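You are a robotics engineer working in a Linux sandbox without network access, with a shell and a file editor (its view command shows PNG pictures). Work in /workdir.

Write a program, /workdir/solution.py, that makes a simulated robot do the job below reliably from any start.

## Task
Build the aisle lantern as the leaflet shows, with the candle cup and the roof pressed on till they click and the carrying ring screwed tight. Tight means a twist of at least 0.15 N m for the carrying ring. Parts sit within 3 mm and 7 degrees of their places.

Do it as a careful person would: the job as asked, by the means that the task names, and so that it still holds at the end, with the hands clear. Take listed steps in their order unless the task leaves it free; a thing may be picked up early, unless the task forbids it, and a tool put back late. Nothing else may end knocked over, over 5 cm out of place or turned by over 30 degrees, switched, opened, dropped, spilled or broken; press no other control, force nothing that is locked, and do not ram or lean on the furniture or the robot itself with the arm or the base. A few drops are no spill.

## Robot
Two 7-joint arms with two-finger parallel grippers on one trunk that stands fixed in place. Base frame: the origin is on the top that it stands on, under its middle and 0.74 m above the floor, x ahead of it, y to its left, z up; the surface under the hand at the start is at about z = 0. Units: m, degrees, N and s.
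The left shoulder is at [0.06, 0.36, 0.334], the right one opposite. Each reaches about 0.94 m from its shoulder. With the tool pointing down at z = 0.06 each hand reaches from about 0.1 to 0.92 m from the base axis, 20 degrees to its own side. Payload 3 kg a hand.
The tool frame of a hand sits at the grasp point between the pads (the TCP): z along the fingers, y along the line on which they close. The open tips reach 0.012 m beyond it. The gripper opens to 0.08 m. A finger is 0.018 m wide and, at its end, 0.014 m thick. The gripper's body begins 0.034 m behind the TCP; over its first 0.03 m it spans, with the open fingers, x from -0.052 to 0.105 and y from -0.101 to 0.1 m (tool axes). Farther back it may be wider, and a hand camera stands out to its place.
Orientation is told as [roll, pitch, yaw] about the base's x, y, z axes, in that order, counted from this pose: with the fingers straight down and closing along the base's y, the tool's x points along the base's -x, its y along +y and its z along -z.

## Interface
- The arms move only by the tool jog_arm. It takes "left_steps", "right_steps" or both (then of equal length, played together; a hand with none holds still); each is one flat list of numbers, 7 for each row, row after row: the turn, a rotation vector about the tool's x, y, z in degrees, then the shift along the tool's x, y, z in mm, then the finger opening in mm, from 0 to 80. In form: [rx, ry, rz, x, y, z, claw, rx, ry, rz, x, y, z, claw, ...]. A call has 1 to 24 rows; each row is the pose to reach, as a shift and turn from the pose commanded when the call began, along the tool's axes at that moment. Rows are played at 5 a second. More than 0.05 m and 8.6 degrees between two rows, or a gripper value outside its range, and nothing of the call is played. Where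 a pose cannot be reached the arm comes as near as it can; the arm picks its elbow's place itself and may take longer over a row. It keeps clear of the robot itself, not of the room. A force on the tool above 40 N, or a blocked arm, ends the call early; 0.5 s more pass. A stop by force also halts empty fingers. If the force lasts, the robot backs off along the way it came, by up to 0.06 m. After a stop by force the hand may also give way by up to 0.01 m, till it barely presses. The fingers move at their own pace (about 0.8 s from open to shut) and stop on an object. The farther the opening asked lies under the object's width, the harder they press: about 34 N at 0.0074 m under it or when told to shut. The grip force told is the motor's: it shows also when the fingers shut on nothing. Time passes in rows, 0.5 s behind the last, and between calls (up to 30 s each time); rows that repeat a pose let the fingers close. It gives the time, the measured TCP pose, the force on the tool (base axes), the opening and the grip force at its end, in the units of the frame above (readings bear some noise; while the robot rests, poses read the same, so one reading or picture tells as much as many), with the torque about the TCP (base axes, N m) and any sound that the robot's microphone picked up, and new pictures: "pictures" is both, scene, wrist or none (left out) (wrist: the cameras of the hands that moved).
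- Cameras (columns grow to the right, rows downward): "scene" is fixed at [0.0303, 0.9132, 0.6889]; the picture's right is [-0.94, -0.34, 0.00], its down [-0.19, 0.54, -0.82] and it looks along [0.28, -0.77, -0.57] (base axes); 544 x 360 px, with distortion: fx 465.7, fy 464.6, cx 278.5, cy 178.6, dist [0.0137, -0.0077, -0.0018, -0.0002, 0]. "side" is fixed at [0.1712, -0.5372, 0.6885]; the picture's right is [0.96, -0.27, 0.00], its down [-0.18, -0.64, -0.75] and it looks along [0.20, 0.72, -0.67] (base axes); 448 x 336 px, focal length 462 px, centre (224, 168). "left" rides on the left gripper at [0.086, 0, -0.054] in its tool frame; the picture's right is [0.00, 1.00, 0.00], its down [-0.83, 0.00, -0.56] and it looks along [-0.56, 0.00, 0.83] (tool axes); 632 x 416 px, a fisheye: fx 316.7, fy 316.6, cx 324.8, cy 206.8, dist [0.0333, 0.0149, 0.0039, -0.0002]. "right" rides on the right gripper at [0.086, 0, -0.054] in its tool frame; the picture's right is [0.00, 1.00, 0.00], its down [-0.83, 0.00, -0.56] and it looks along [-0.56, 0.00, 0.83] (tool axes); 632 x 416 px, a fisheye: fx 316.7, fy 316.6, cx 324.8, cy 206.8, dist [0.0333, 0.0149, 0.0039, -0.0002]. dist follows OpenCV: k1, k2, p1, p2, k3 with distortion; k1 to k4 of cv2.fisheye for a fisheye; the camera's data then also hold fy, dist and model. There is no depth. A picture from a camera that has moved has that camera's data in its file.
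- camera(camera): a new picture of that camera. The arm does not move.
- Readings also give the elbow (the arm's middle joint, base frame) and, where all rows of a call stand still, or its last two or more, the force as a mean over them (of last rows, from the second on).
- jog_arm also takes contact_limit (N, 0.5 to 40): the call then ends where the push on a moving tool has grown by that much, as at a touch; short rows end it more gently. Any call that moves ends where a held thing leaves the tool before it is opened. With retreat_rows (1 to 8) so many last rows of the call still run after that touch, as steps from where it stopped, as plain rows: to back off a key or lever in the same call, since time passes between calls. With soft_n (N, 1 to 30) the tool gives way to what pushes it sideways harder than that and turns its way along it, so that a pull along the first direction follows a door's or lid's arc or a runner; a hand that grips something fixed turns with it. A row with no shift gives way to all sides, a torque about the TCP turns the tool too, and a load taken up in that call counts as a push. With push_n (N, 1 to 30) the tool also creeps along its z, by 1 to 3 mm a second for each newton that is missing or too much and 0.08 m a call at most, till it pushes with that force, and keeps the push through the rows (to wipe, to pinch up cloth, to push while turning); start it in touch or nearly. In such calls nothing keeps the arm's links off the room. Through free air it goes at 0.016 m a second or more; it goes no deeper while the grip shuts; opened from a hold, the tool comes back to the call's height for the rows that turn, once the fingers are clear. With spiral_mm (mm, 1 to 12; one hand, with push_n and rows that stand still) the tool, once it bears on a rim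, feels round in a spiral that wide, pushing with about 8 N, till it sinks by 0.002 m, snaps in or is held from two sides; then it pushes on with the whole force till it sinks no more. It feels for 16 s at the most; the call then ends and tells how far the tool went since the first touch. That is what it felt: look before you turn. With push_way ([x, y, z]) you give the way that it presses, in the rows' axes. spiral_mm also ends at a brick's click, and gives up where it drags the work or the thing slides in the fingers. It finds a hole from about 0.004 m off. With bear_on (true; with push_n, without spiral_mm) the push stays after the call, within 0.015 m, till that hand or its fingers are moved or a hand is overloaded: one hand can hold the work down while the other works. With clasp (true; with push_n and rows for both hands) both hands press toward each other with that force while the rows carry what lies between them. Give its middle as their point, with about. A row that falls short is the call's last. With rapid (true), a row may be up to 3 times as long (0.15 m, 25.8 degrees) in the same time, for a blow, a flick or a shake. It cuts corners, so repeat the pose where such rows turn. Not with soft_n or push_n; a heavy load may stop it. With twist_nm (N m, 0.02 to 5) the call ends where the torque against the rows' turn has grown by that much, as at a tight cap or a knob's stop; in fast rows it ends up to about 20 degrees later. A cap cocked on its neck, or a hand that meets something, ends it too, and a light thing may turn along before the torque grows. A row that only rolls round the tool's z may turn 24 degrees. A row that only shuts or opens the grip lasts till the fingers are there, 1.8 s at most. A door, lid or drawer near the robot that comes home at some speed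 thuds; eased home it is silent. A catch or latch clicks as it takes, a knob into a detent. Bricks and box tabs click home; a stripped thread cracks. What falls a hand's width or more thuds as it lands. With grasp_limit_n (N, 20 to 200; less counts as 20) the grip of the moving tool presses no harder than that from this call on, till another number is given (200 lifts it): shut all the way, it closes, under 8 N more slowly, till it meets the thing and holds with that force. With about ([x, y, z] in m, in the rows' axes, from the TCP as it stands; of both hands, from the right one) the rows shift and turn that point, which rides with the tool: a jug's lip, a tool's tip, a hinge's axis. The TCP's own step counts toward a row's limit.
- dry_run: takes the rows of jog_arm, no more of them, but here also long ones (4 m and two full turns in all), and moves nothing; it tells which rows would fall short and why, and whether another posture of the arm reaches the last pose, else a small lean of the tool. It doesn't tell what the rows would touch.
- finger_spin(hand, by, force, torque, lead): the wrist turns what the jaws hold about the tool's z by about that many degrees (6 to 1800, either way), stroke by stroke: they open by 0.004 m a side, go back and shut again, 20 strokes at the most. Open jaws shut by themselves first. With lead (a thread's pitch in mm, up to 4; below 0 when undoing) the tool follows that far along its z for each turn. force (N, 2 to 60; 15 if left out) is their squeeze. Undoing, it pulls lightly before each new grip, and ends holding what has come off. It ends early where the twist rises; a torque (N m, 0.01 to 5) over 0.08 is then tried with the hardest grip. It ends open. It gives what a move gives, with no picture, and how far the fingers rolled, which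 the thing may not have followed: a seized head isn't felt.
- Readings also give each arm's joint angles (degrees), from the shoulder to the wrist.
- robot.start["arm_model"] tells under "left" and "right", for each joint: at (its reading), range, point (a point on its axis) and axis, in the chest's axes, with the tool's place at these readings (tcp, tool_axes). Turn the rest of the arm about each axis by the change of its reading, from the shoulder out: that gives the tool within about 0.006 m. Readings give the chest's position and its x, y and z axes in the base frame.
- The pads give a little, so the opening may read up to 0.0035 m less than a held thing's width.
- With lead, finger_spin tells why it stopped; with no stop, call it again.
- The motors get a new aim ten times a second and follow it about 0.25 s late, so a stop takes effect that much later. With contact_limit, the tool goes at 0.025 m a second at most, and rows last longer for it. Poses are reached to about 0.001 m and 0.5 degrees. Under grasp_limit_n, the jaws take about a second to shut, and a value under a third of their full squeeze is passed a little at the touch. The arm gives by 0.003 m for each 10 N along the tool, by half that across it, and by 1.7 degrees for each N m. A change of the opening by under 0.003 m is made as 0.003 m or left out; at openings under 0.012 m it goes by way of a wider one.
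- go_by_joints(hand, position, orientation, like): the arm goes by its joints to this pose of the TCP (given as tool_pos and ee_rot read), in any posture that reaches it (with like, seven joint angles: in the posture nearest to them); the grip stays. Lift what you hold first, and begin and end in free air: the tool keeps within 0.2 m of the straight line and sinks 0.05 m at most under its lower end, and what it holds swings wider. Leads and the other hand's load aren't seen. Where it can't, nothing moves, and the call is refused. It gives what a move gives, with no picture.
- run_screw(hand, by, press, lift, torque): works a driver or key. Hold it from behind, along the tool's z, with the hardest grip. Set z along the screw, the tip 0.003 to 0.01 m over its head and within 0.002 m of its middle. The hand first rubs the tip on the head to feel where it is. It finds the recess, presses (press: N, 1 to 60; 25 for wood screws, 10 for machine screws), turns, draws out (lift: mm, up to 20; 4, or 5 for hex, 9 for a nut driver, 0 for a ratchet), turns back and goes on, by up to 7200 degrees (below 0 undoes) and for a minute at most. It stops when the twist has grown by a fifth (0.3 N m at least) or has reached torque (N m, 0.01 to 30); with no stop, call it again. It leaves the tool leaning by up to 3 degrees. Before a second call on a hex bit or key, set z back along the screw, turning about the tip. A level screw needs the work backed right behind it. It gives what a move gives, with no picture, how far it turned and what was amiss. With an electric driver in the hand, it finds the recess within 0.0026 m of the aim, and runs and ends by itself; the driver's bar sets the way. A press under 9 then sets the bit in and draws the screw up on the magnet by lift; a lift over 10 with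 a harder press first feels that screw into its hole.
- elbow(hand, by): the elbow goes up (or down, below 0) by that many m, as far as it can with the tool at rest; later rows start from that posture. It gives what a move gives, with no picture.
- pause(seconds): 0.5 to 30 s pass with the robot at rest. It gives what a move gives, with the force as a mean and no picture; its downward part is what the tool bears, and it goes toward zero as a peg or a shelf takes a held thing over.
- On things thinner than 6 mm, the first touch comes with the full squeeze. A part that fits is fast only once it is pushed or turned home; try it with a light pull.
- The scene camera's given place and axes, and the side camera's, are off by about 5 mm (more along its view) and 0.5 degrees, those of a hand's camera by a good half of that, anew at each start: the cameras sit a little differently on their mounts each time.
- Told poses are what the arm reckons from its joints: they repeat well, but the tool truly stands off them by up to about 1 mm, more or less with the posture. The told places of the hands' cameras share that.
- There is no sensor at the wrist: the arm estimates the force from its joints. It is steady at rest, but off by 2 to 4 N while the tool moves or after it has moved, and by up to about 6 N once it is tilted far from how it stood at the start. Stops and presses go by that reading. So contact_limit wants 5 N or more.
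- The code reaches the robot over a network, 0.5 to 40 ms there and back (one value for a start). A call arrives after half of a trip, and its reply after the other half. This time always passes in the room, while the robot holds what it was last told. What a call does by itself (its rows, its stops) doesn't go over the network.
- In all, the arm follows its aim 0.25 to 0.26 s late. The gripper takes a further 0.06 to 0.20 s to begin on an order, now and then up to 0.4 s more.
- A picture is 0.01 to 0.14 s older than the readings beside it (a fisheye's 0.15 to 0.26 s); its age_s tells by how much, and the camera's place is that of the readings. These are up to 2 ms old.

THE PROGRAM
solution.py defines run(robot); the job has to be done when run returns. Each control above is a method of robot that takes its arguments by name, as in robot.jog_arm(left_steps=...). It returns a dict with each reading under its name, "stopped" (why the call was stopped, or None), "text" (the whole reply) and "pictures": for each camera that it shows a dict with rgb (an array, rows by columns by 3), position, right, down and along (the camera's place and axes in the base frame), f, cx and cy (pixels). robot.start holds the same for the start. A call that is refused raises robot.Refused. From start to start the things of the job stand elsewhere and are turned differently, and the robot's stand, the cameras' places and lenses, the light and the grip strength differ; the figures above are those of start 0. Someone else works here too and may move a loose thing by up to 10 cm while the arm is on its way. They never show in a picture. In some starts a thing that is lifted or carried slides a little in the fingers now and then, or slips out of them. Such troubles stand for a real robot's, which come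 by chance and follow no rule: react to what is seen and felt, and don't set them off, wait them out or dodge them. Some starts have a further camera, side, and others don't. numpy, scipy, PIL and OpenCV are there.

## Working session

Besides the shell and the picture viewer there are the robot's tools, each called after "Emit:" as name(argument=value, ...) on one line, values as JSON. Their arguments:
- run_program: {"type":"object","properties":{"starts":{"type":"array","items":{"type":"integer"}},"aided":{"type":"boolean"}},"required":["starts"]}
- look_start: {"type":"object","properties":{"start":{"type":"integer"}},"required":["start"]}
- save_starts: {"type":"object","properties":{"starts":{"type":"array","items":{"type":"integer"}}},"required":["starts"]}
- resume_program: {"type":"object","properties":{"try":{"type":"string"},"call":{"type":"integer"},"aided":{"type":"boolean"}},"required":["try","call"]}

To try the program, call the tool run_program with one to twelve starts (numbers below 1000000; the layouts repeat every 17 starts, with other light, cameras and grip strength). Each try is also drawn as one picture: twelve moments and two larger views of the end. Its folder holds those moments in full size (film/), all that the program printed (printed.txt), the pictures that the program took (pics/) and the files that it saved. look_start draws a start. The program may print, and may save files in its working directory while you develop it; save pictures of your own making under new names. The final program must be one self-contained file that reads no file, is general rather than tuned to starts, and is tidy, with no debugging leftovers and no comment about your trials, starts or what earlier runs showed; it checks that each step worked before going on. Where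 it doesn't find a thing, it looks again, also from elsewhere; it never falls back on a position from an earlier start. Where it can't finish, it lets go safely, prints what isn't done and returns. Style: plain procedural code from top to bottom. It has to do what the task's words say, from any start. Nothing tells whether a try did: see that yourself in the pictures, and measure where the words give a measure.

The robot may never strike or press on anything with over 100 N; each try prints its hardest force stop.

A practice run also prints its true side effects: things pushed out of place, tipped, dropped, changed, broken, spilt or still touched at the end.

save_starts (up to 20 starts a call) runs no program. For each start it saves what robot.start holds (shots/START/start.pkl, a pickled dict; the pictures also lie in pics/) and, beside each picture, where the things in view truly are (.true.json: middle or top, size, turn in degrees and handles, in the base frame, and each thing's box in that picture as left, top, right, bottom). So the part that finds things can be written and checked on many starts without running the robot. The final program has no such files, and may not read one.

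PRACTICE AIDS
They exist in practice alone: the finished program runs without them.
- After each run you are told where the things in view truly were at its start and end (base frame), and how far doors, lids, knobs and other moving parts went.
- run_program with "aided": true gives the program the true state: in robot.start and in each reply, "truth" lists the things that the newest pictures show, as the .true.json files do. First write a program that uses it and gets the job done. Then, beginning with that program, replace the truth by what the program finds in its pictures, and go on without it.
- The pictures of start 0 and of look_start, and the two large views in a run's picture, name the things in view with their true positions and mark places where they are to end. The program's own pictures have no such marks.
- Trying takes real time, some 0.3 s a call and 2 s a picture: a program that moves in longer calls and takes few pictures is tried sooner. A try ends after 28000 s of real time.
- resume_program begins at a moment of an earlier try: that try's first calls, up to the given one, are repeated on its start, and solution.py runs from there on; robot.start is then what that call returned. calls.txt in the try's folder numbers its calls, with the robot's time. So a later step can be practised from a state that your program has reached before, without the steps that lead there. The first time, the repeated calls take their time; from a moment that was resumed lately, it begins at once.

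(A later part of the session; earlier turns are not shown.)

```bash
cd /workdir; cat src/p6*.py src/p7*.py
```

```text
# ---------------------------------------------------------------- choosing grips

LIFT = 0.14
# For each thing: the least and the greatest width at which the fingers may find it, and their opening before.
GRIPPED = {"frame": (0.005, 0.017, 0.034), "cup": (0.0415, 0.0475, 0.062), "candle": (0.0325, 0.0385, 0.054),
           "pane": (0.001, 0.006, 0.022), "roof": (0.0326, 0.0386, 0.056), "hood": (0.0505, 0.0565, 0.072),
           "ring": (0.0235, 0.0295, 0.068), "loop": (0.0025, 0.0085, 0.024)}
# The grip on the ring's loop for screwing, in the ring's frame.
LOOP_GRIP = shift(z=0.047) @ DOWN


def opening_for(name, pose):
    return 0.076 if lies(pose) and name != "ring" else GRIPPED[kind_of(name)][2]


def footing(pose):
    """The pose of a thing that stands. For one that lies, a level pose under its foot end, however it is rolled."""
    if not lies(pose):
        return pose
    return shift(*carried(pose, np.array([0, 0, 0.0056]))[:2]) @ turn("z", heading(pose[:3, 2]))


def pitched(height, pitch):
    """The tool at that height over the table, or as much higher as keeps its tips off it. A pitch raises the camera."""
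    tips = 0.012 * np.cos(np.radians(pitch)) + 0.009 * abs(np.sin(np.radians(pitch)))
    return shift(z=max(height, tips + 0.002)) @ turn("y", pitch) @ DOWN


def grips_for(job, name, pose, goals, for_building):
    """Pairs of effort and tool pose in the thing's own frame, the plainest first."""
    kind = kind_of(name)
    if kind == "frame" and "roof" in job.lantern:
        grips = [(0, np.array([shift(z=0.229) @ turn("z", yaw) @ DOWN for yaw in range(0, 360, 30)]))]
    elif kind == "frame":
        # Pushed by a post at its back, the frame digs its front edge into the table.
        ahead = unit(carried(inverse(pose), goals[0][:3, 3]))
        grips = [(0.8 - ahead @ post[:3, 3] / 0.07, shift(z=0.124) @ post @ turn("z", yaw) @ DOWN)
                 for post in (turn("z", corner) @ shift(0.052, 0.052) for corner in QUARTERS) for yaw in QUARTERS
                 if ahead @ post[:3, 3] > -0.01]
    elif kind == "ring" and for_building:
        # The other hand needs the side of the loop free, so the camera is turned or raised from there.
        grips = [(pitch / 30, inverse(pose) @ footing(pose) @ turn("z", yaw) @ pitched(0.0155, pitch))
                 for yaw, pitch in ((0, 0), (180, 30), (180, 45))]
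    elif lies(pose) and for_building:
        grips = []
    elif lies(pose) and goals and not lies(goals[0]):
        # Only a steeply slanted hand stays off the table both while the thing lies and once it is stood up.
        grips = [(0, shift(-0.001, 0, 0.04) @ turn("yz", (66, 180)) @ DOWN), (0, shift(-0.005, 0, 0.043) @ turn("y", -38) @ DOWN)]
    elif lies(pose) or kind == "ring":
        # From aslant the closing fingers turn the thing to suit themselves. Steep pitches need some height.
        thick, middle = (carried(pose, np.array([0, 0, z])) for z in
                         {"ring": (0.0065, 0.026), "candle": (0.025, 0.025), "cup": (0.036, 0.024)}[kind])
        pitches = {0: 0.0155, 15: 0, -18: 0, 30: 0, 42: 0, 52: 0.024, -30: 0.027, 60: 0.0325}
        grips = [(abs(pitch) / 40 + effort, np.array([
            inverse(pose) @ shift(*place[:2]) @ turn("z", heading(pose[:3, 2]) + side + yaw) @ pitched(max(place[2], least), pitch)
            for side in (0, 180) for yaw in yaws])) for pitch, least in pitches.items() if least < thick[2] + 0.011
            for effort, place, yaws in ((0, thick, (0, -15, 15)), (0.6, thick, (-45, -30, 30, 45)), (1.2, middle, (60, 75, 90, 105, 120)))]
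    else:
        height = {"cup": 0.038, "candle": 0.036, "pane": 0.114, "roof": 0.063, "hood": 0.013}[kind]
        pitches = (0,) if for_building and kind in ("cup", "candle", "roof") else (0, 15, -18, 30, -30, 42, 52, 62)
        grips = [(max(pitch / 30, -pitch / 20) + abs(aside) * 40, shift(aside) @ pitched(height, pitch))
                 for pitch in pitches for aside in ((0, 0.02, -0.02) if kind == "pane" else (0,))]
    return sorted(grips, key=lambda grip: grip[0])


def alike(name, poses):
    """All the poses in which a thing looks as it does in one of these."""
    period = 360 if name == "frame" else PERIODS.get(kind_of(name), 15)
    return np.array([pose @ turn("z", angle) for pose in poses for angle in range(0, 360, 360 if lies(pose) else period)])


def height_over(goal):
    """From how far up a thing is lowered to a goal, so that it clears the frame's posts."""
    return max(0.08, 0.16 - goal[2, 3])


def best_reach(job, hand, name, poses, grip, height):
    """The easiest of the thing's poses at which to hold it in that grip, coming down from that height, or None."""
    postures, costs = postures_for(job, hand, poses @ grip)
    usable = costs < 2.5
    if not usable.any():
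        return None
    poses, tools = (np.broadcast_to(each, usable.shape + (4, 4))[usable] for each in (poses, poses @ grip))
    postures, costs = postures[usable], costs[usable]
    paths = [postures]
    for part in (0.5, 1):
        postures, reached = solve(job.arms[hand], shift(z=part * height) @ tools, postures)
        costs = np.where(reached, np.maximum(costs, strain(job.arms[hand], postures)), np.inf)
        paths.insert(0, postures)
    costs += np.abs(postures - posture_of(job, hand)).mean(axis=1) / 500 + failures_near(job, hand, postures)
    costs += (np.abs(np.diff(paths, axis=0)).max(axis=(0, 2)) / 20 - 1.5).clip(0)  # The elbow should not have to swing round.
    around = surroundings(job, hand, job.lantern if name == "frame" else [name])
    best = None
    for index in np.argsort(costs):
        if costs[index] >= (best.cost if best else 2.5):
            break
        path = np.array(paths)[:, index]
        gap = clearance(job, hand, path, around, opening_for(name, poses[index])).min()
        cost = costs[index] + 0.01 / np.clip(gap, 1e-4, 0.03) - 1 / 3
        if gap > 0.006 and cost < (best.cost if best else np.inf):
            best = SimpleNamespace(hand=hand, cost=cost, pose=poses[index], tool=tools[index], postures=path,
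                                   height=height)
    return best


def plan_grip(job, name, pose, goals, hands=HANDS, for_building=True):
    """The easiest way to grip a thing at that pose with which it can also be put at one of the goals, or None."""
    best = None
    for (effort, grip), hand in itertools.product(grips_for(job, name, pose, goals, for_building), hands):
        if best and best.cost < effort + 0.15:
            break
        plan = best_reach(job, hand, name, alike(name, [pose]), grip, LIFT)
        if plan and goals:
            arrival = best_reach(job, hand, name, alike(name, goals), inverse(plan.pose) @ plan.tool, height_over(goals[0]))
            plan.cost += arrival.cost if arrival else np.inf
        if plan and plan.cost + effort < (best.cost if best else np.inf):
            best = plan
            best.cost += effort
            best.for_building = for_building
    return best


def free_places(job, name):
    """Poses at which a thing can be put aside, the roomiest first."""
    if kind_of(name) == "pane":
        return vacant(job, "block", SLOTS)
    pose, size = job.things[name], shape_of(name).high
    places = grid_of((0.4, 0.05), (0.2, 0.4), 0.02)
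    room = cKDTree(footprints(job, [name])).query(places)[0] - (size[2] if lies(pose) else 1.42 * size[0])
    room = np.minimum(room, np.min(-places @ job.table[:, :2].T - job.table[:, 2], axis=1) - 0.12)
    merit = np.minimum(room, 0.08) - 0.15 * np.linalg.norm(places - (0.38, 0), axis=1)
    chosen = []
    for index in np.argsort(-merit):
        if room[index] > 0.02 and all(np.linalg.norm(places[index] - other) > 0.07 for other in chosen):
            chosen.append(places[index])
    upright = [shift(*place) for place in chosen[:8] if name != "ring"]
    rest = turn("z", -heading(pose[:3, 2])) @ shift(*-pose[:2, 3]) @ pose
    return upright + [shift(*place) @ turn("z", yaw) @ rest for place in chosen[:5] for yaw in QUARTERS if lies(pose)]


def handy_places(job, name, goals, hands):
    """Yields the free places from which a thing can be taken to one of the goals, the awkward ones last."""
    awkward = []
    for spot in free_places(job, name):
        if lies(spot) and name != "ring":
            plan = plan_grip(job, name, spot, [footing(spot)], for_building=False)
        else:
            plan = plan_grip(job, name, spot, goals, hands)
        if plan and plan.cost < 1.2:
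            yield spot
        elif plan:
            awkward.append((plan.cost, spot))
    for _, spot in sorted(awkward, key=lambda pair: pair[0]):
        yield spot


def roomier_place(job, hemmed=None):
    """The pose to slide the frame to, away from the arms, the mast and a thing that it hems in, or None."""
    frame = job.things["frame"]
    steps = grid_of(np.zeros(2), 0.15, 0.006)
    places = frame[:2, 3] + steps
    posts = np.array([arm.points[0, :2] for arm in job.arms.values()] + [(0, 0)])
    lack = np.max(np.array([0.275, 0.275, 0.25]) - cdist(places, posts), axis=1).clip(0)
    if hemmed:
        lack += (0.3 - np.linalg.norm(places - job.things[hemmed][:2, 3], axis=1)).clip(0) / 2
    here = np.argmin(np.linalg.norm(steps, axis=1))
    others = np.vstack([carried(inverse(frame) @ pose, form.shell) for form, pose in standing(job, job.lantern)])
    tree = cKDTree(others[:, :2])
    gaps = np.min([tree.query(part * steps @ frame[:2, :2], p=np.inf)[0] for part in np.linspace(0, 1, 12)], axis=0)
    free = gaps > min(0.08, gaps[here] - 0.001)
    best = np.argmin(np.where(free, 5 * lack + np.linalg.norm(steps, axis=1), np.inf))
    return shift(*steps[best]) @ frame if lack[here] - lack[best] > 0.012 else None


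def imagined(job, gone, **placed):
    """The job as it would stand with some things gone and some at other poses."""
    things = {name: pose for name, pose in job.things.items() if name not in gone}
    return SimpleNamespace(**{**vars(job), "things": {**things, **placed}})


def effort_to_grip(job, name):
    plan = plan_grip(job, name, job.things[name], [], for_building=False)
    return plan.cost if plan else 10


def blocker_of(job, hemmed):
    """The loose neighbour whose absence would help most to grip the last of the hemmed things, and where it can go."""
    name = hemmed[-1]
    apart = {other: distance(pose, job.things[name]) for other, pose in job.things.items()}
    places = {other: [spot for spot in free_places(job, other) if distance(spot, job.things[name]) > apart[other] + 0.04]
              for other in ("cup", "candle", "roof", "hood", "ring") if other not in job.lantern + hemmed}
    if ("roof" in job.lantern or not set(job.lantern) & set(PANES)) and roomier_place(job, name) is not None:
        places["frame"] = [roomier_place(job, name)]
    near = [other for other in places if places[other] and apart[other] < 0.25]
    if not near:
        job.cramped = True
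        raise Trouble(f"the hands cannot get at the {name}")
    blocker = min(near, key=lambda other: effort_to_grip(imagined(job, group_of(job, other)), name) + apart[other])
    return blocker, places[blocker]


def plan_screwing(job, hand):
    """Postures with the tool upright over the stud, the wrist rolled from one end of its range to the other in the
    way that tightens, or None if the hand has no room for that."""
    arm = job.arms[hand]
    plan = best_reach(job, hand, "ring", alike("hood", [job.things["frame"]]), shift(z=0.215) @ LOOP_GRIP, 0.08)
    if plan is None or plan.cost > 1.5:
        return None
    postures = np.repeat(plan.postures[-1:], 31, axis=0)
    postures[:, 6] = np.linspace(arm.low[6] + 12, arm.high[6] - 12, 31)[::int(np.sign(arm.axes[6] @ arm.tool[:3, 2]))]
    return postures if clearance(job, hand, postures, surroundings(job, hand, ["ring"])).min() > 0.003 else None


def plan_hand_over(job, giver):
    """The easiest postures for the giver to hold the ring out and for the taker to stand off from its loop."""
    taker = OTHER[giver]
    side = 1 if taker == "left" else -1
    toward_giver = -job.held[giver].in_tool[2, :3]
    rings = np.array([shift(x, -0.03 * side, z) @ turn("zxz", (90 - heading(toward_giver), tilt, 90 + 90 * side + yaw))
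                      for x in (0.36, 0.44) for z in (0.34, 0.42) for yaw in (-25, 0, 25) for tilt in (45, 65, 85)])
    offers = rings @ inverse(job.held[giver].in_tool)
    giving, effort = easiest_postures(job, giver, offers)
    gaps = clearance(job, giver, giving, surroundings(job, giver))
    best = None
    for grip in (LOOP_GRIP, turn("z", 180) @ LOOP_GRIP):
        if grip[:2, 0] @ unit(toward_giver[:2]) > 0.3:
            continue
        taking, costs = easiest_postures(job, taker, rings @ grip)
        waiting, reached = solve(job.arms[taker], rings @ grip @ shift(z=-0.12), taking)
        costs = np.where(reached, effort + np.maximum(costs, strain(job.arms[taker], waiting)), np.inf)
        for index in np.argsort(costs)[:12]:
            gap = clearance(job, taker, waiting[index, None], surroundings(job, taker, other_posture=giving[index]), 0.024)
            cost = costs[index] + 0.01 / np.clip(min(gap[0], gaps[index]), 1e-4, 0.04)
            if cost < (best.cost if best else 5):
                best = SimpleNamespace(cost=cost, grip=grip, offer=offers[index], giving=giving[index],
                                       waiting=waiting[index])
    return best


# ---------------------------------------------------------------- taking things and putting them down


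def anchor_of(job, name):
    """The thing that shows best where this one is."""
    group = group_of(job, name)
    return "roof" if "roof" in group else group[0]


def look_for(job, hand, name):
    """Finds a thing anew in a picture. Returns how far it is from where it was thought to be."""
    anchor = anchor_of(job, name)
    before = job.things[anchor]
    if not locate(job, [take_view(job, hand)], anchor):
        rise(job, hand, 0.3)
        find_again(job, anchor)
        return np.inf
    points = shape_of(anchor).shell
    return np.linalg.norm(carried(footing(job.things[anchor]), points) - carried(footing(before), points), axis=1).max()


def tool_for(job, hand, name, spot, height=0.0):
    """The tool's pose that brings the load, or else the tool itself, that high over a spot on a thing."""
    grip = inverse(job.held[hand].in_tool) if hand in job.held else np.eye(4)
    return shift(z=height) @ footing(job.things[name]) @ spot @ grip


def close_in(job, plan, name, spot, low):
    """Goes to a low height over a spot on a thing and checks its place by sight. Returns False if it has moved."""
    hand = plan.hand
    travel(job, hand, shift(z=plan.height) @ plan.tool, plan.postures)
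    moved = look_for(job, hand, name)
    if moved > 0.012:
        return False
    if moved > 0.004:
        move_freely(job, hand, tool_for(job, hand, name, spot, plan.height))
    for _ in range(3):
        if not move(job, hand, tool_for(job, hand, name, spot, low), contact_limit=10):
            job.failed[hand].append(plan.postures[0])
            break
        if look_for(job, hand, name) > 0.012:
            break
        if distance(tool_for(job, hand, name, spot, low), job.aim[hand]) < 0.0025:
            return True
    rise(job, hand, plan.tool[2, 3] + plan.height)
    return False


def grasp(job, hand, name, in_tool, widths, for_building=True):
    """Shuts the fingers on a thing. Returns False, with the fingers open again, if they do not find its width."""
    opening = job.opening[hand]
    set_opening(job, hand, 0, grasp_limit_n=20 if name == "candle" else 200)
    found = job.now[hand + "_grip_width"]
    if not widths[0] <= found <= widths[1]:
        set_opening(job, hand, opening)
        return False
    job.held[hand] = SimpleNamespace(name=name, in_tool=in_tool, width=found, opening=opening, for_building=for_building)
    return True


def release(job, hand):
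    load = job.held.pop(hand)
    job.things[load.name] = tool_of(job, hand) @ load.in_tool
    set_opening(job, hand, load.opening)


def take(job, name, plan):
    """Grips a thing as planned. Returns False, with the hand up again, if that has to be planned anew."""
    hand = plan.hand
    grip = inverse(footing(job.things[name])) @ plan.tool
    variant = inverse(job.things[name]) @ plan.pose
    top = carried(job.things[name], shape_of(name).shell)[:, 2].max()
    set_opening(job, hand, opening_for(name, plan.pose))
    low = max(top + 0.025 - plan.tool[2, 3], 0.11 - (plan.tool @ job.mounts[hand])[2, 3], 0.02)
    if not close_in(job, plan, name, grip, low):
        return False
    tool = tool_for(job, hand, name, grip)
    move(job, hand, tool, contact_limit=8)
    if distance(job.aim[hand], tool) < 0.002:
        widths = (0.003, 0.07) if lies(plan.pose) and not plan.for_building else GRIPPED[kind_of(name)]
        in_tool = inverse(job.aim[hand]) @ job.things[name] @ variant
        if grasp(job, hand, name, in_tool, widths, plan.for_building):
            return True
    job.failed[hand].append(plan.postures[0])
    rise(job, hand, plan.tool[2, 3] + plan.height)
    if name != "frame":
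        lose(job, name, "was not where the fingers sought it")
    return False


def lift(job, hand):
    """Lifts what the hand has gripped off its place."""
    rise(job, hand, job.aim[hand][2, 3] + LIFT)
    if job.held[hand].name in job.rack:
        job.rack.remove(job.held[hand].name)


def put_down(job, hand, spots):
    """Sets the load down at the first of the spots that the hand can reach."""
    load = job.held[hand]
    take_view(job, hand)
    for spot in spots:
        plan = best_reach(job, hand, load.name, alike(load.name, [spot]), inverse(load.in_tool), LIFT)
        if plan:
            travel(job, hand, shift(z=LIFT) @ plan.tool, plan.postures)
            take_view(job, hand)
            move(job, hand, shift(z=-0.001) @ plan.pose @ inverse(load.in_tool), contact_limit=6)
            if distance(tool_of(job, hand) @ load.in_tool, plan.pose) < 0.005:
                release(job, hand)
                job.things[load.name] = plan.pose
                if kind_of(load.name) == "pane":
                    job.rack.append(load.name)
            rise(job, hand, plan.tool[2, 3] + LIFT)
            if hand not in job.held:
                return
    raise Trouble(f"no place to put the {load.name} down")


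def slide_frame(job, goal):
    """Slides the frame over the table, raised a little by one of its posts or, once the roof is on, by the stud."""
    plan = plan_grip(job, "frame", job.things["frame"], [goal])
    if plan is None:
        raise Trouble("no grip on the frame")
    if take(job, "frame", plan):
        hand = plan.hand
        load = job.held.pop(hand)
        raised = shift(z=0.005 if "roof" in job.lantern else 0.002)
        move(job, hand, raised @ job.aim[hand])
        move(job, hand, raised @ goal @ inverse(load.in_tool), contact_limit=15)
        frame = tool_of(job, hand) @ load.in_tool
        relocate(job, "frame", shift(*frame[:2, 3]) @ turn("z", heading(frame[:3, 0])))
        move(job, hand, job.things["frame"] @ inverse(load.in_tool), contact_limit=8)
        set_opening(job, hand, load.opening)
        rise(job, hand, plan.tool[2, 3] + LIFT)
        look_for(job, hand, "frame")


def move_aside(job, name, spots, hemmed=()):
    """Moves a thing to one of the spots, or else moves what keeps the hands from it."""
    if plan_grip(job, name, job.things[name], [], for_building=False):
        for spot in spots:
            plan = plan_grip(job, name, job.things[name], [spot], for_building=False)
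            if plan:
                if take(job, name, plan):
                    lift(job, plan.hand)
                    put_down(job, plan.hand, [spot] + free_places(job, name))
                return
    blocker, places = blocker_of(job, [*hemmed, name])
    if blocker == "frame":
        slide_frame(job, places[0])
    else:
        move_aside(job, blocker, places, [*hemmed, name])


def right_pane(job, name):
    """Sweeps a pane that leans on its neighbour upright, with the fingertips just over the other panes, so that it
    drops back into its slot."""
    leaning = job.things[name]
    upright = shift(*leaning[:3, 3]) @ turn("z", heading(leaning[:3, 0]))
    plan = plan_grip(imagined(job, [], **{name: upright}), name, upright, [], for_building=False)
    if plan is None:
        raise Trouble(f"the hands cannot get at the {name}")
    hand = plan.hand
    tips = plan.tool[2, 3] - 0.012 * abs(plan.tool[2, 2]) - 0.009 * abs(plan.tool[2, 0])
    last = inverse(footing(leaning)) @ shift(z=0.134 - tips) @ plan.tool
    set_opening(job, hand, 0.06)
    if close_in(job, plan, name, shift(0.045) @ last, 0.04):
        if move(job, hand, tool_for(job, hand, name, shift(0.045) @ last), contact_limit=8):
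            step = difference(job.aim[hand], tool_for(job, hand, name, last))
            parts = np.minimum(np.arange(1, 21) / 16, 1)
            jog(job, hand, [(step * part, 0.06 - 0.046 * part) for part in parts], contact_limit=8)
            set_opening(job, hand, 0.004)
        lose(job, name, "has been pushed upright")


def fetch(job, name, seats, hands=HANDS):
    """Lifts a thing in a grip with which it can be put into one of its seats in the frame. Returns the hand."""
    for _ in range(12):
        for hand, load in list(job.held.items()):
            if load.name == name and load.for_building:
                return hand
            put_down(job, hand, free_places(job, load.name))
        if name in PANES and lies(job.things[name]):
            right_pane(job, name)
            continue
        goals = [job.things["frame"] @ seat for seat in seats]
        plan = plan_grip(job, name, job.things[name], goals, hands)
        if plan is None:
            move_aside(job, name, handy_places(job, name, goals, hands))
        elif take(job, name, plan):
            lift(job, plan.hand)
    raise Trouble(f"cannot get hold of the {name}")
```

```bash
cd /workdir; cat src/p8*.py; cat dev/harness.py
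```

```text
# ---------------------------------------------------------------- building the lantern

# For each part: the height of its foot when it is seated, and how far above that it first meets the lantern.
SEATS = {"cup": (0.018, 0.007), "candle": (0.051, 0.0145), "pane": (0.018, 0.124), "roof": (0.135, 0.007),
         "hood": (0.203, 0.023), "ring": (0.219, 0.007)}


def seats_for(job, name):
    """The poses in the frame at which a part can go."""
    if name == "ring":
        return [shift(z=SEATS[name][0]) @ turn("z", angle) for angle in range(0, 360, 30)]
    if name in PANES:
        return [inverse(job.things["frame"]) @ groove for groove in vacant(job, "frame", GROOVES)]
    return [shift(z=SEATS[name][0])]


def height_of_load(job, hand):
    return (tool_of(job, hand) @ job.held[hand].in_tool)[2, 3]


def push(job, hand, force):
    """Presses straight down with that force."""
    down = (-tool_of(job, hand)[2, :3]).tolist()
    jog(job, hand, [(np.zeros(6), job.opening[hand])] * 12, push_n=force, push_way=down)


def ease(job, hand):
    """Lets the arm's spring relax until the tool barely presses."""
    excess = job.now[hand + "_ft_force"][2] - 3
    if excess > 1:
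        move(job, hand, shift(z=0.0003 * excess) @ job.aim[hand])
        job.aim[hand] = tool_of(job, hand)


def enter_grooves(job, hand, seat):
    """Dips one corner of the pane into its groove and draws it up to that groove's floor, so that the other
    corner clears its post. Returns the seat, or None if the pane met something."""
    away = -np.sign((job.things["frame"] @ seat)[:3, 0] @ job.aim[hand][:3, 0])
    steps = ([(-1.5, -7, 3.5)] * 3 + [(-1.5, depth, 3.5) for depth in (-5, -3, -1.5, -0.5, 0.5)]
             + [(along, 0.5, 3.5) for along in (-1.5, -0.5, 0.5, 1, 1)]
             + [(1, depth, 3.5) for depth in (1.5, 2.5, 3.5, 4.5)] + [(0.7, 6, 2.5), (0.4, 8, 1.2), (0, 10, 0), (0, 12, 0)])
    spots = [seat @ shift(away * along / 1000, 0, SEATS["pane"][1] - depth / 1000) @ turn("y", away * tilt)
             for along, depth, tilt in steps]
    tools = [tool_for(job, hand, "frame", spot) for spot in spots]
    return seat if pass_through(job, hand, tools, contact_limit=7) else None


def feel_in(job, hand, seat):
    """Lowers the part slowly past where it meets the lantern, and a little aside each time it lands on a rim.
    Returns the seat as it was felt, or None."""
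    entry = SEATS[job.held[hand].name][1]
    along, across = (job.aim[hand][:3, :2].T @ job.things["frame"][:3, :3])[:, :2]
    for x, y in ((0, 0), (1, 0), (-1, 0), (0, 1), (0, -1), (1.3, 1.3), (-1.3, -1.3), (-1.3, 1.3), (1.3, -1.3)):
        felt = shift(*(x * along + y * across) / 1000) @ seat
        move(job, hand, tool_for(job, hand, "frame", felt, entry + 0.004), contact_limit=9)
        if move(job, hand, tool_for(job, hand, "frame", felt, entry - 0.004), 0.008, contact_limit=7):
            return felt
    return None


def lower(job, hand, seat):
    """Lowers the part in the hand from just over its seat. Returns whether it went down into it."""
    kind = kind_of(job.held[hand].name)
    height, entry = SEATS[kind]
    felt = (enter_grooves if kind == "pane" else feel_in)(job, hand, seat)
    if felt is None:
        return False
    for limit in (7, 9):
        if height + 0.0025 < height_of_load(job, hand) < height + entry - 0.002:
            move(job, hand, tool_for(job, hand, "frame", felt, -0.0005), contact_limit=limit)
    return height_of_load(job, hand) < height + 0.0035


def is_seated(job, hand, seat):
    """Looks whether the part in the hand sits at its seat."""
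    look_for(job, hand, "frame")
    error = difference(job.things["frame"] @ seat, tool_of(job, hand) @ job.held[hand].in_tool)
    return np.linalg.norm(error[:3]) < 0.004 and np.degrees(np.linalg.norm(error[3:5])) < 5


def insert(job, hand):
    """Sets the part in the hand into its seat, and keeps hold of it. Returns the seat."""
    load = job.held[hand]
    for _ in range(6):
        goals = [job.things["frame"] @ seat for seat in seats_for(job, load.name)]
        plan = best_reach(job, hand, load.name, alike(load.name, goals), inverse(load.in_tool), height_over(goals[0]))
        if plan is None:
            put_down(job, hand, free_places(job, load.name))
            raise Trouble(f"the {load.name} cannot be set in with this grip")
        seat = inverse(job.things["frame"]) @ plan.pose
        job.clicked = False
        if close_in(job, plan, "frame", seat, SEATS[kind_of(load.name)][1] + 0.008):
            if lower(job, hand, seat) and (job.clicked or is_seated(job, hand, seat)):
                return seat
            rise(job, hand, plan.tool[2, 3] + plan.height)
    raise Trouble(f"the {load.name} does not go in")


def press_home(job, hand, forces):
    """Presses the part in the hand down, harder each time, until it clicks."""
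    for force in forces:
        if not job.clicked:
            push(job, hand, force)
    if not job.clicked:
        raise Trouble(f"the {job.held[hand].name} did not click")


def install(job, name):
    """Fetches a part and sets it into the lantern."""
    hand = fetch(job, name, seats_for(job, name))
    seat = insert(job, hand)
    if name in ("cup", "roof") or job.popped and name not in PANES:
        press_home(job, hand, (28, 30, 30) if name in ("roof", "hood") else (22, 27, 30))
    ease(job, hand)
    release(job, hand)
    job.things[name] = job.things["frame"] @ seat
    job.lantern.append(name)
    job.failed, job.cramped = {hand: [] for hand in HANDS}, False
    rise(job, hand, job.aim[hand][2, 3] + height_over(seat))


def sight_ring(job, taker, ring):
    """Finds the ring in the other hand; it may have swung between the fingers and rolled round its own axis."""
    view, giver = take_view(job, taker), OTHER[taker]
    blockers = view.blockers + [(hand_shape(job.held[giver].width), tool_of(job, giver))]
    guesses = [tool_of(job, giver) @ turn("y", swung) @ inverse(tool_of(job, giver)) @ ring @ turn("z", roll)
               for swung in (0, -6, 6, -13, 13) for roll in (0, -20, 20, -40, 40, -65, 65)]
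    seen, match = best_fit(view, SHAPES["ring"], guesses, ring, (0.0015, 0.0015, 0.001, 0.03, 0.03, 0.2), blockers)
    return seen if match > 0.3 else ring


def hand_over(job, giver):
    """Passes the ring to the other hand, which takes it by the loop with the nut pointing away."""
    taker = OTHER[giver]
    plan = plan_hand_over(job, giver)
    if plan is None:
        put_down(job, giver, free_places(job, "ring"))
        raise Trouble("the ring cannot be handed over with this grip")
    set_opening(job, taker, GRIPPED["loop"][2])
    travel(job, giver, plan.offer, plan.giving[None])
    follow(job, taker, plan.waiting)
    ring = tool_of(job, giver) @ job.held[giver].in_tool
    for stand_off in (0.045, 0.025):
        ring = sight_ring(job, taker, ring)
        move_freely(job, taker, ring @ plan.grip @ shift(z=-stand_off))
    taken = (move(job, taker, ring @ plan.grip, contact_limit=8)
             and grasp(job, taker, "ring", inverse(plan.grip), GRIPPED["loop"]))
    if taken:
        release(job, giver)
    move(job, taker, ring @ plan.grip @ shift(z=-0.12), 0.1)
    if not taken:
        raise Trouble("the other hand missed the ring")


def twist(job, hand, angle, sink, rows, **options):
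    """Sinks the tool that far, so that it bears on the lantern, and turns it. Returns the angle that it turned."""
    before = tool_of(job, hand)
    jog(job, hand, [(np.r_[0, 0, sink, 0, 0, np.radians(part)], 0) for part in np.linspace(0, angle, rows)], **options)
    return (heading(before[:3, 0]) - heading(tool_of(job, hand)[:3, 0]) + 30) % 360 - 30


def let_go_of_ring(job, hand):
    """Opens the fingers. Returns the torque with which the ring held against them until then."""
    torque = job.now[hand + "_ft_torque"][2]
    job.held[hand].opening = 0.06
    release(job, hand)
    job.aim[hand] = tool_of(job, hand)
    return torque - job.now[hand + "_ft_torque"][2]


def grip_loop(job, hand, foot):
    """Grips the loop of the ring on the stud, with the tool's roll as it is."""
    yaw = heading(-tool_of(job, hand)[:3, 0])
    move(job, hand, shift(*job.things["roof"][:2, 3], foot) @ turn("z", yaw) @ LOOP_GRIP, contact_limit=8)
    if not grasp(job, hand, "ring", inverse(LOOP_GRIP), GRIPPED["loop"]):
        raise Trouble("the fingers missed the ring's loop")


def reach_loop(job):
    """Has a hand stand open over the ring on the stud. Returns the hand and the wrist rolls that it can turn through."""
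    ring = job.things["ring"]
    for hand in sorted(HANDS, key=lambda hand: distance(job.aim[hand], ring)):
        postures = plan_screwing(job, hand)
        if postures is not None and distance(job.aim[hand], ring @ LOOP_GRIP) < 0.01:
            return hand, postures[:, 6]
        plan = best_reach(job, hand, "ring", np.array([ring, ring @ turn("z", 180)]), LOOP_GRIP, 0.08)
        if postures is not None and plan:
            set_opening(job, hand, 0.06)
            travel(job, hand, shift(z=0.08) @ plan.tool, plan.postures)
            return hand, postures[:, 6]
    raise Trouble("no hand can get at the ring's loop")


def screw_down(job):
    """Turns the ring on the stud by half turns until it is tight."""
    hand, roll = reach_loop(job)
    way = np.sign(roll[-1] - roll[0])
    sink = 0.0015
    for _ in range(16):
        if (posture_of(job, hand)[6] - roll[0]) * way > 180:
            jog(job, hand, [(np.radians([0, 0, 0, 0, 0, -22.5 * min(row, 8)]), 0.06) for row in range(1, 10)])
        moved = look_for(job, hand, "roof")
        if np.isinf(moved):
            raise Trouble("the lantern has moved")
        if moved > 0.006:
            # The lantern turns along with the ring unless it is pressed harder on the table.
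            sink = 0.0035
        grip_loop(job, hand, max(0.215, 0.219 - 0.00125 * job.screwed / 360))
        if job.popped:
            push(job, hand, 28)
            ease(job, hand)
        job.screwed += twist(job, hand, min(180, (roll[-1] - posture_of(job, hand)[6]) * way), sink, 24, twist_nm=0.45)
        if job.now["stopped"]:
            job.screwed += twist(job, hand, 5, sink, 6)
        if let_go_of_ring(job, hand) > 0.3 and job.screwed > 800:
            rise(job, hand, 0.36)
            return
    raise Trouble("the ring does not get tight")


def set_ring_on(job):
    """Fetches the ring, takes it by its loop and sets it on the stud."""
    givers = [OTHER[hand] for hand in HANDS if plan_screwing(job, hand) is not None]
    hand = fetch(job, "ring", [], givers)
    if job.held[hand].width > 0.015:
        hand_over(job, hand)
        hand = OTHER[hand]
    insert(job, hand)
    ease(job, hand)
    let_go_of_ring(job, hand)
    job.lantern.append("ring")


def make_room(job):
    """Slides the frame away from the arms' feet if the hands lack room there."""
    for _ in range(4):
        goal = roomier_place(job)
        if goal is None:
            return
        slide_frame(job, goal)


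def keep_in_reach(job, name, before):
    """Moves a part, or else the frame while that can still be done, if the lantern would hem the part in once the
    parts that come before it are on."""
    for _ in range(4):
        later = imagined(job, set(PANES) - {name},
                         **{part: job.things["frame"] @ shift(z=SEATS[part][0]) for part in before})
        effort_later = effort_to_grip(later, name)
        if effort_later < 2.6:
            return
        effort, goal = effort_to_grip(job, name), roomier_place(job, name)
        if effort < (effort_later - 1 if goal is None else 2):
            move_aside(job, name, handy_places(later, name, [], HANDS))
        elif goal is not None:
            slide_frame(job, goal)
        else:
            return


def begin(robot):
    start = robot.start
    job = SimpleNamespace(robot=robot, now=start, arms={hand: read_arm(start, hand) for hand in HANDS}, things={},
                          held={}, opening={hand: 0.08 for hand in HANDS}, failed={hand: [] for hand in HANDS},
                          lantern=["frame"], rack=["block"], clicked=False, popped=False, screwed=0,
                          cramped=False, fallen=None, dropped=set())
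    job.aim = {hand: tool_of(job, hand) for hand in HANDS}
    views = {name: read_view(picture) for name, picture in start["pictures"].items()}
    job.mounts = {hand: inverse(tool_of(job, hand)) @ views[hand].camera for hand in HANDS}
    job.table, job.wall = find_table(views.values())
    return job


def find_fallen(job, name):
    """Finds a thing that has slipped out of the fingers."""
    if name in PANES:
        find_pane(job, name)
        return
    pose, frame = job.things[name], job.things["frame"]
    over_seat = np.linalg.norm(pose[:2, 3] - frame[:2, 3]) < 0.01
    job.things[name] = shift(*pose[:2, 3], over_seat * SEATS[name][0]) @ turn("z", heading(pose[:3, 0]))
    job.dropped.add(name)
    find_again(job, name)


def clear_hands(job):
    """Takes the hands up, with the fingers open unless they hold a loose part."""
    for hand in HANDS:
        if hand in job.held and job.held[hand].name in job.lantern:
            release(job, hand)
        if hand not in job.held:
            set_opening(job, hand, max(job.opening[hand], 0.03))
        rise(job, hand, 0.31)


def do_step(job, step):
    if job.fallen:
        find_fallen(job, job.fallen)
        job.fallen = None
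    if step == "survey":
        for hand in HANDS:
            rise(job, hand, 0.4)
        first_survey(job)
    elif step == "frame":
        make_room(job)
    elif step == "ring":
        set_ring_on(job)
    elif step == "screwing":
        screw_down(job)
    elif step not in job.lantern:
        if step == PANES[0]:
            for name in (*PANES, "roof"):
                keep_in_reach(job, name, [])
            keep_in_reach(job, "ring", ["roof", "hood"])
            keep_in_reach(job, "hood", ["roof"])
        install(job, step)


def persist(job, step):
    """Tries a step until it works, ten times and a quarter of an hour at the most. Returns whether it did."""
    deadline = job.now["time_s"] + 900
    for attempt in itertools.takewhile(lambda _: job.now["time_s"] < deadline, range(10)):
        try:
            if attempt:
                clear_hands(job)
            do_step(job, step)
            return True
        except (Trouble, job.robot.Refused) as trouble:
            print(f"{step}: {trouble}")
    return False


def let_go_safely(job):
    """Puts down what the hands hold, if need be on what lies under them, and takes them up."""
    for hand in HANDS:
        with suppress(Trouble, job.robot.Refused):
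            clear_hands(job)
            if hand in job.held:
                put_down(job, hand, free_places(job, job.held[hand].name))
        with suppress(Trouble, job.robot.Refused):
            if hand in job.held:
                move(job, hand, shift(z=-job.aim[hand][2, 3]) @ job.aim[hand], contact_limit=6)
                release(job, hand)
            clear_hands(job)


def run(robot):
    job = begin(robot)
    steps = ["survey", "frame", "cup", "candle", *PANES, "roof", "hood", "ring", "screwing"]
    for index, step in enumerate(steps):
        if not persist(job, step):
            let_go_safely(job)
            print("Not done:", ", ".join(steps[index:]))
            return
    print("Not done: the roof has come unclicked" if job.popped else "The lantern is built.")
import pickle,time,sys,traceback,functools,numpy as np
import sol, truth
LIMIT=[1400]; LOG=[]; TAG=['']; TRUE={}; JOB=[None]; CALLS=[]
class Spy:
    def __init__(s,r,verbose=False):
        s._r=r; s.start=r.start; s.Refused=r.Refused; s.last=r.start; s.v=verbose; s.truth=[]; s.n=0
    def __getattr__(s,n):
        f=getattr(s._r,n)
        def call(**k):
            if s.last['time_s']>LIMIT[0]: raise RuntimeError('dev time limit')
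            try: r=f(**k)
            except s.Refused: print('  [refused]',n,k.get('hand'),np.round(k.get('like',[])),np.round(k.get('position',[]),2),'from',np.round(s.last.get(str(k.get('hand'))+'_joint angles',[]))); raise
            s.n+=1
            if 'left_tool_pos' in r: s.last=r
            CALLS.append((TAG[0],n,k,{a:b for a,b in r.items() if a!='pictures'}))
            for c,p in (r.get('pictures') or {}).items():
                LOG.append((TAG[0],c,{**s.last,**r,'pictures':{c:p}}))
                s.truth=r.get('truth') or []
                TRUE.clear(); TRUE.update(truth.true_things(s.truth))
            if n=='go_by_joints' and 'like' in k:
                d=np.array(r[k['hand']+'_joint angles'])-k['like']
                if np.abs(d).max()>10: print('  [posture off]',k['hand'],np.round(k['like']),np.round(d))
            if n in('jog_arm','go_by_joints','pause'):
                ex=[l[:150] for l in r['text'].split('\n') if l.startswith('heard') or 'out of reach' in l]
                if r.get('stopped') and 'as much as was asked' not in r['stopped']: ex.append(r['stopped'][:90])
                if ex and s.v: print(f'  [{s.n} t{r["time_s"]:.0f} {TAG[0]}]',ex)
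            return r
        return call
def err(name,pose):
    c=[v for k,v in TRUE.items() if sol.kind_of(k)==sol.kind_of(name)]
    if not c: return ''
    t=min(c,key=lambda v:sol.distance(v,pose)); per=sol.PERIODS.get(sol.kind_of(name),0)
    if name=='ring': per=0
    d=(pose[:3,3]-t[:3,3])*1000; a=(sol.heading(pose[:3,0])-sol.heading(t[:3,0])+per/2)%per-per/2 if per else 0
    return f'err({d[0]:.1f},{d[1]:.1f},{d[2]:.1f};{a:.0f})'
def wrap(name,after=None,tag=None):
    f=getattr(sol,name)
    @functools.wraps(f)
    def g(*a,**k):
        old=TAG[0]
        if tag: TAG[0]=tag(*a,**k)
        try: r=f(*a,**k)
        finally: TAG[0]=old
        if after: after(r,*a,**k)
        return r
    setattr(sol,name,g)
STATE={}
def snap():
    j=JOB[0]
    if j is not None: STATE[len(LOG)-1]=pickle.loads(pickle.dumps({k:v for k,v in vars(j).items() if k not in('robot','now','arms')}))
def instrument():
    def begun(r,*a): JOB[0]=r
    wrap('begin',begun)
    wrap('take_view',lambda r,*a:snap())
    def looked(r,job,hand,name,*a):
        an=sol.anchor_of(job,name); t=f'  #{len(LOG)-1} look {hand[0]} {an} moved {r*1000:.1f} {err(an,job.things[an])}'
        if hand in job.held:
            l=job.held[hand]; t+=f' | {l.name} {err(l.name,sol.tool_of(job,hand)@l.in_tool)}'
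        print(t)
    wrap('look_for',looked)
    def took(r,job,name,plan): print(f'take {name} {plan.hand} cost {plan.cost:.1f} lean {180-sol.lean(plan.tool):.0f} ->',r,job.now[plan.hand+'_grip_width'],'t',job.now['time_s'])
    wrap('take',took,lambda job,name,plan:'take '+name)
    wrap('insert',None,lambda job,hand,*a:'ins '+job.held[hand].name)
    wrap('install',None,lambda job,name:name)
    wrap('right_pane',lambda r,*a:print('righted'),lambda job,name:'right '+name)
    wrap('put_down',lambda r,*a:print('put down'),lambda job,hand,*a:'put '+job.held[hand].name)
    wrap('hand_over',lambda r,*a:print('handed over'),lambda *a:'hand over'); wrap('screw_down',None,lambda *a:'screw')
    wrap('lower',lambda r,job,hand,seat:print(' lower',r,round(sol.height_of_load(job,hand)-seat[2,3],4),job.clicked))
    wrap('push',lambda r,job,hand,f:print(' pushed',f,job.clicked,job.now[hand+'_ft_force']))
    wrap('let_go_of_ring',lambda r,job,hand:print(' stroke',round(job.screwed),round(r,2)))
    wrap('sight_ring',lambda r,job,taker,ring:print(' ring seen',np.round(sol.difference(ring,r),3)))
    wrap('slide_frame',lambda r,*a:print('slid frame'))
    wrap('find_again',lambda r,job,name:print('found again',name),lambda job,name:'find '+name)
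def save(): pickle.dump(LOG,open('log.pkl','wb')); pickle.dump((STATE,CALLS),open('state.pkl','wb'))
def main(robot,fn=None):
    out=sys.stdout; sys.stdout=open('trace.txt','w',buffering=1)
    instrument(); t0=time.time(); spy=Spy(robot,True)
    try: (fn or sol.run)(spy)
    except Exception: traceback.print_exc(file=sys.stdout)
    print('END calls',spy.n,'pics',len(LOG),'sim',spy.last['time_s'],'real',round(time.time()-t0),'cpu',round(time.process_time()))
    save(); sys.stdout=out
def number(): 
    import os; return int(os.getcwd().split('start')[-1])
def survey(spy):
    job=sol.begin(spy); sol.persist(job,'survey'); return job
def drop(job,hand,rows,tilt=0,aside=np.zeros(3),roll=0):
    """lift at the usual pace and let go in the given row"""
    load=job.held.pop(hand); T=job.aim[hand]
    R=[(sol.difference(T,sol.shift(*aside*(i>=2))@sol.shift(z=0.0175*min(i,8))@T@sol.turn('yx',(-tilt*min(i,8)/8,roll*min(i,8)/8))),0 if i<rows else min(0.08,load.width+0.005)) for i in range(1,11)]
    sol.jog(job,hand,R); job.things[load.name]=T@load.in_tool; job.now=job.robot.pause(seconds=2)
    sol.lose(job,load.name,'was dropped on purpose')
def true_state(name):
    out={}
    for l in LOG[-4:]:
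        for t in l[2].get('truth') or []:
            if truth.NAMES.get(t['name'])==sol.kind_of(name) and (t['tilt']>5 or name not in sol.PANES): out[str(t['centre'])]=(t['centre'],t['yaw'],t['tilt'])
    return list(out.values())
def tumble(spy,steps=('frame','cup','candle','pane 1','pane 2')):
    job=survey(spy); rng=np.random.default_rng(number()); lift=sol.lift; count={}
    def bad_lift(job,hand):
        name=job.held[hand].name; n=count.get(name,0)
        tipped=sol.lean(job.things[name])>10
        if tipped: count[name]=9
        if n>=3 or tipped or name not in steps: return lift(job,hand)
        count[name]=n+1
        if name in sol.PANES:
            nb=min((p for p in job.rack[1:] if p!=name),key=lambda p:sol.distance(job.things[p],job.things[name]))
            drop(job,hand,int(rng.integers(4,7)),aside=-sol.unit(job.things[nb][:3,3]-job.things[name][:3,3])*0.0008*(n+1))
        else: drop(job,hand,int(rng.integers(6,8)),50+5*n)
    sol.lift=bad_lift
    wrap('find_fallen',lambda r,job,name:print('FOUND',name,'lean',round(sol.lean(job.things[name])),'at',np.round(sol.carried(job.things[name],(sol.shape_of(name).low+sol.shape_of(name).high)/2),3),'head',round(sol.heading(job.things[name][:3,2])),true_state(name)))
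    for step in steps:
        n=0
        def once(job,step,f=sol.do_step):
            f(job,step)
        if not sol.persist(job,step): print('GAVE UP',step,true_state(step)); break
```

```bash
cd /workdir; ls runs/028_start94 runs/028_start94/film | head -40; cat runs/028_start94/printed.txt; cat dev/truth.py; cat dev/stub.py; cat dev/t_pane.py | head -40
```

```text
runs/028_start94:
calls.txt
film
film.png
pics
printed.txt
solution.py

runs/028_start94/film:
00_0s.png
01_41s.png
02_105s.png
03_157s.png
04_218s.png
05_303s.png
06_430s.png
07_622s.png
08_859s.png
09_1012s.png
10_1193s.png
11_1332s.png
pane 3: the pane 3 slipped out of the fingers
pane 4: the pane 4 slipped out of the fingers
pane 4: cannot find the pane 4
pane 4: cannot find the pane 4
pane 4: cannot find the pane 4
pane 4: cannot find the pane 4
pane 4: cannot find the pane 4
pane 4: cannot find the pane 4
pane 4: cannot find the pane 4
pane 4: cannot find the pane 4
Not done: pane 4, roof, hood, ring, screwing
import json,glob,pickle,numpy as np
import sol
from sol import *
NAMES={'lantern frame':'frame','votive candle':'candle','lantern pane':'pane','chimney hood':'hood','candle cup':'cup','lantern roof':'roof','carrying ring':'ring','leaflet':'leaflet','pane block':'block'}
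def true_pose(t):
    k=NAMES[t['name']]; c=t['centre']
    if k=='ring' and t['tilt']>20:
        R=turn('z',t['yaw'])@turn('x',t['tilt'])
        return shift(*c)@R@shift(z=-0.0275)
    return shift(c[0],c[1],c[2]-t['size'][2]/2 if k!='leaflet' else 0)@turn('z',t['yaw'])
def true_things(ts):
    out={}; n=0
    for t in ts:
        if t['name'] not in NAMES: continue
        k=NAMES[t['name']]
        if k=='pane': n+=1; k=f'pane {n}'
        out[k]=true_pose(t)
    return out
def layout(s):
    best={}; panes=[]
    for f in sorted(glob.glob(f'/workdir/shots/{s%17}/pics/*.true.json')):
        for t in json.load(open(f))['things']:
            if t['name']=='lantern pane':
                if not any(p['centre']==t['centre'] for p in panes): panes.append(t)
            else: best[t['name']]=t
    return true_things(list(best.values())+panes)
def fake_job(s):
    st=pickle.load(open(f'/workdir/shots/{s}/start.pkl','rb'))
    job=SimpleNamespace(robot=None,now=st,arms={h:read_arm(st,h) for h in HANDS},things=layout(s),held={},opening={h:0.08 for h in HANDS},wall=np.array([1,0,0,0.75]))
    job.lantern=['frame']; job.failed={h:[] for h in HANDS}; job.rack=['block']+PANES
    return job
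import sys
sys.path.insert(0,'/workdir/dev')
import harness
def run(robot): harness.main(robot)
from ringfit import *
def views_at(run,idx):
    L,S,C=load(run); st=pickle.load(open(f'/workdir/shots/{int(run.split("start")[1])%17}/start.pkl','rb'))
    vs=[]
    for i in idx:
        job,v=view_of(L,S,i); v.maps=colour_maps(v,table_behind(v,job.table,v.blockers)); vs.append(v)
    job.arms={h:read_arm(st,h) for h in HANDS}; job.dropped=set()
    return job,vs,L
if __name__=='__main__':
  for run,idx,name in (('025_start37',range(22,26),'pane 2'),('025_start44',range(20,24),'pane 1'),('025_start48',range(14,18),'pane 1'),('025_start43',range(26,30),'pane 4'),('025_start36',range(31,35),'pane 1'),('025_start45',range(36,40),'pane 2')):
    job,views,L=views_at(run,idx)
    if name in job.rack: job.rack.remove(name)
    b=job.things['block']; print(run,locate(job,views,'block'),np.round(difference(b,job.things['block']),4))
    for slot in vacant(job,'block',SLOTS):
        print('  ',np.round((inverse(job.things['block'])@slot)[0,3],3),[ (lambda r:(round(r[0],2),round(difference(slot@t,r[1])[0]*1000,1)))(sight_pane(job,views,name,slot@t)) for t in (np.eye(4), shift(z=0.021) @ turn("x", 27), shift(z=0.021) @ turn("x", -27))])
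    print('   grooves',[round(sight_pane(job,views,name,g)[0],2) for g in vacant(job,'frame',GROOVES)])
    print('   others',[round(sight_pane(job,views,p,job.things[p])[0],2) for p in job.rack[1:]+job.lantern[1:]])
```

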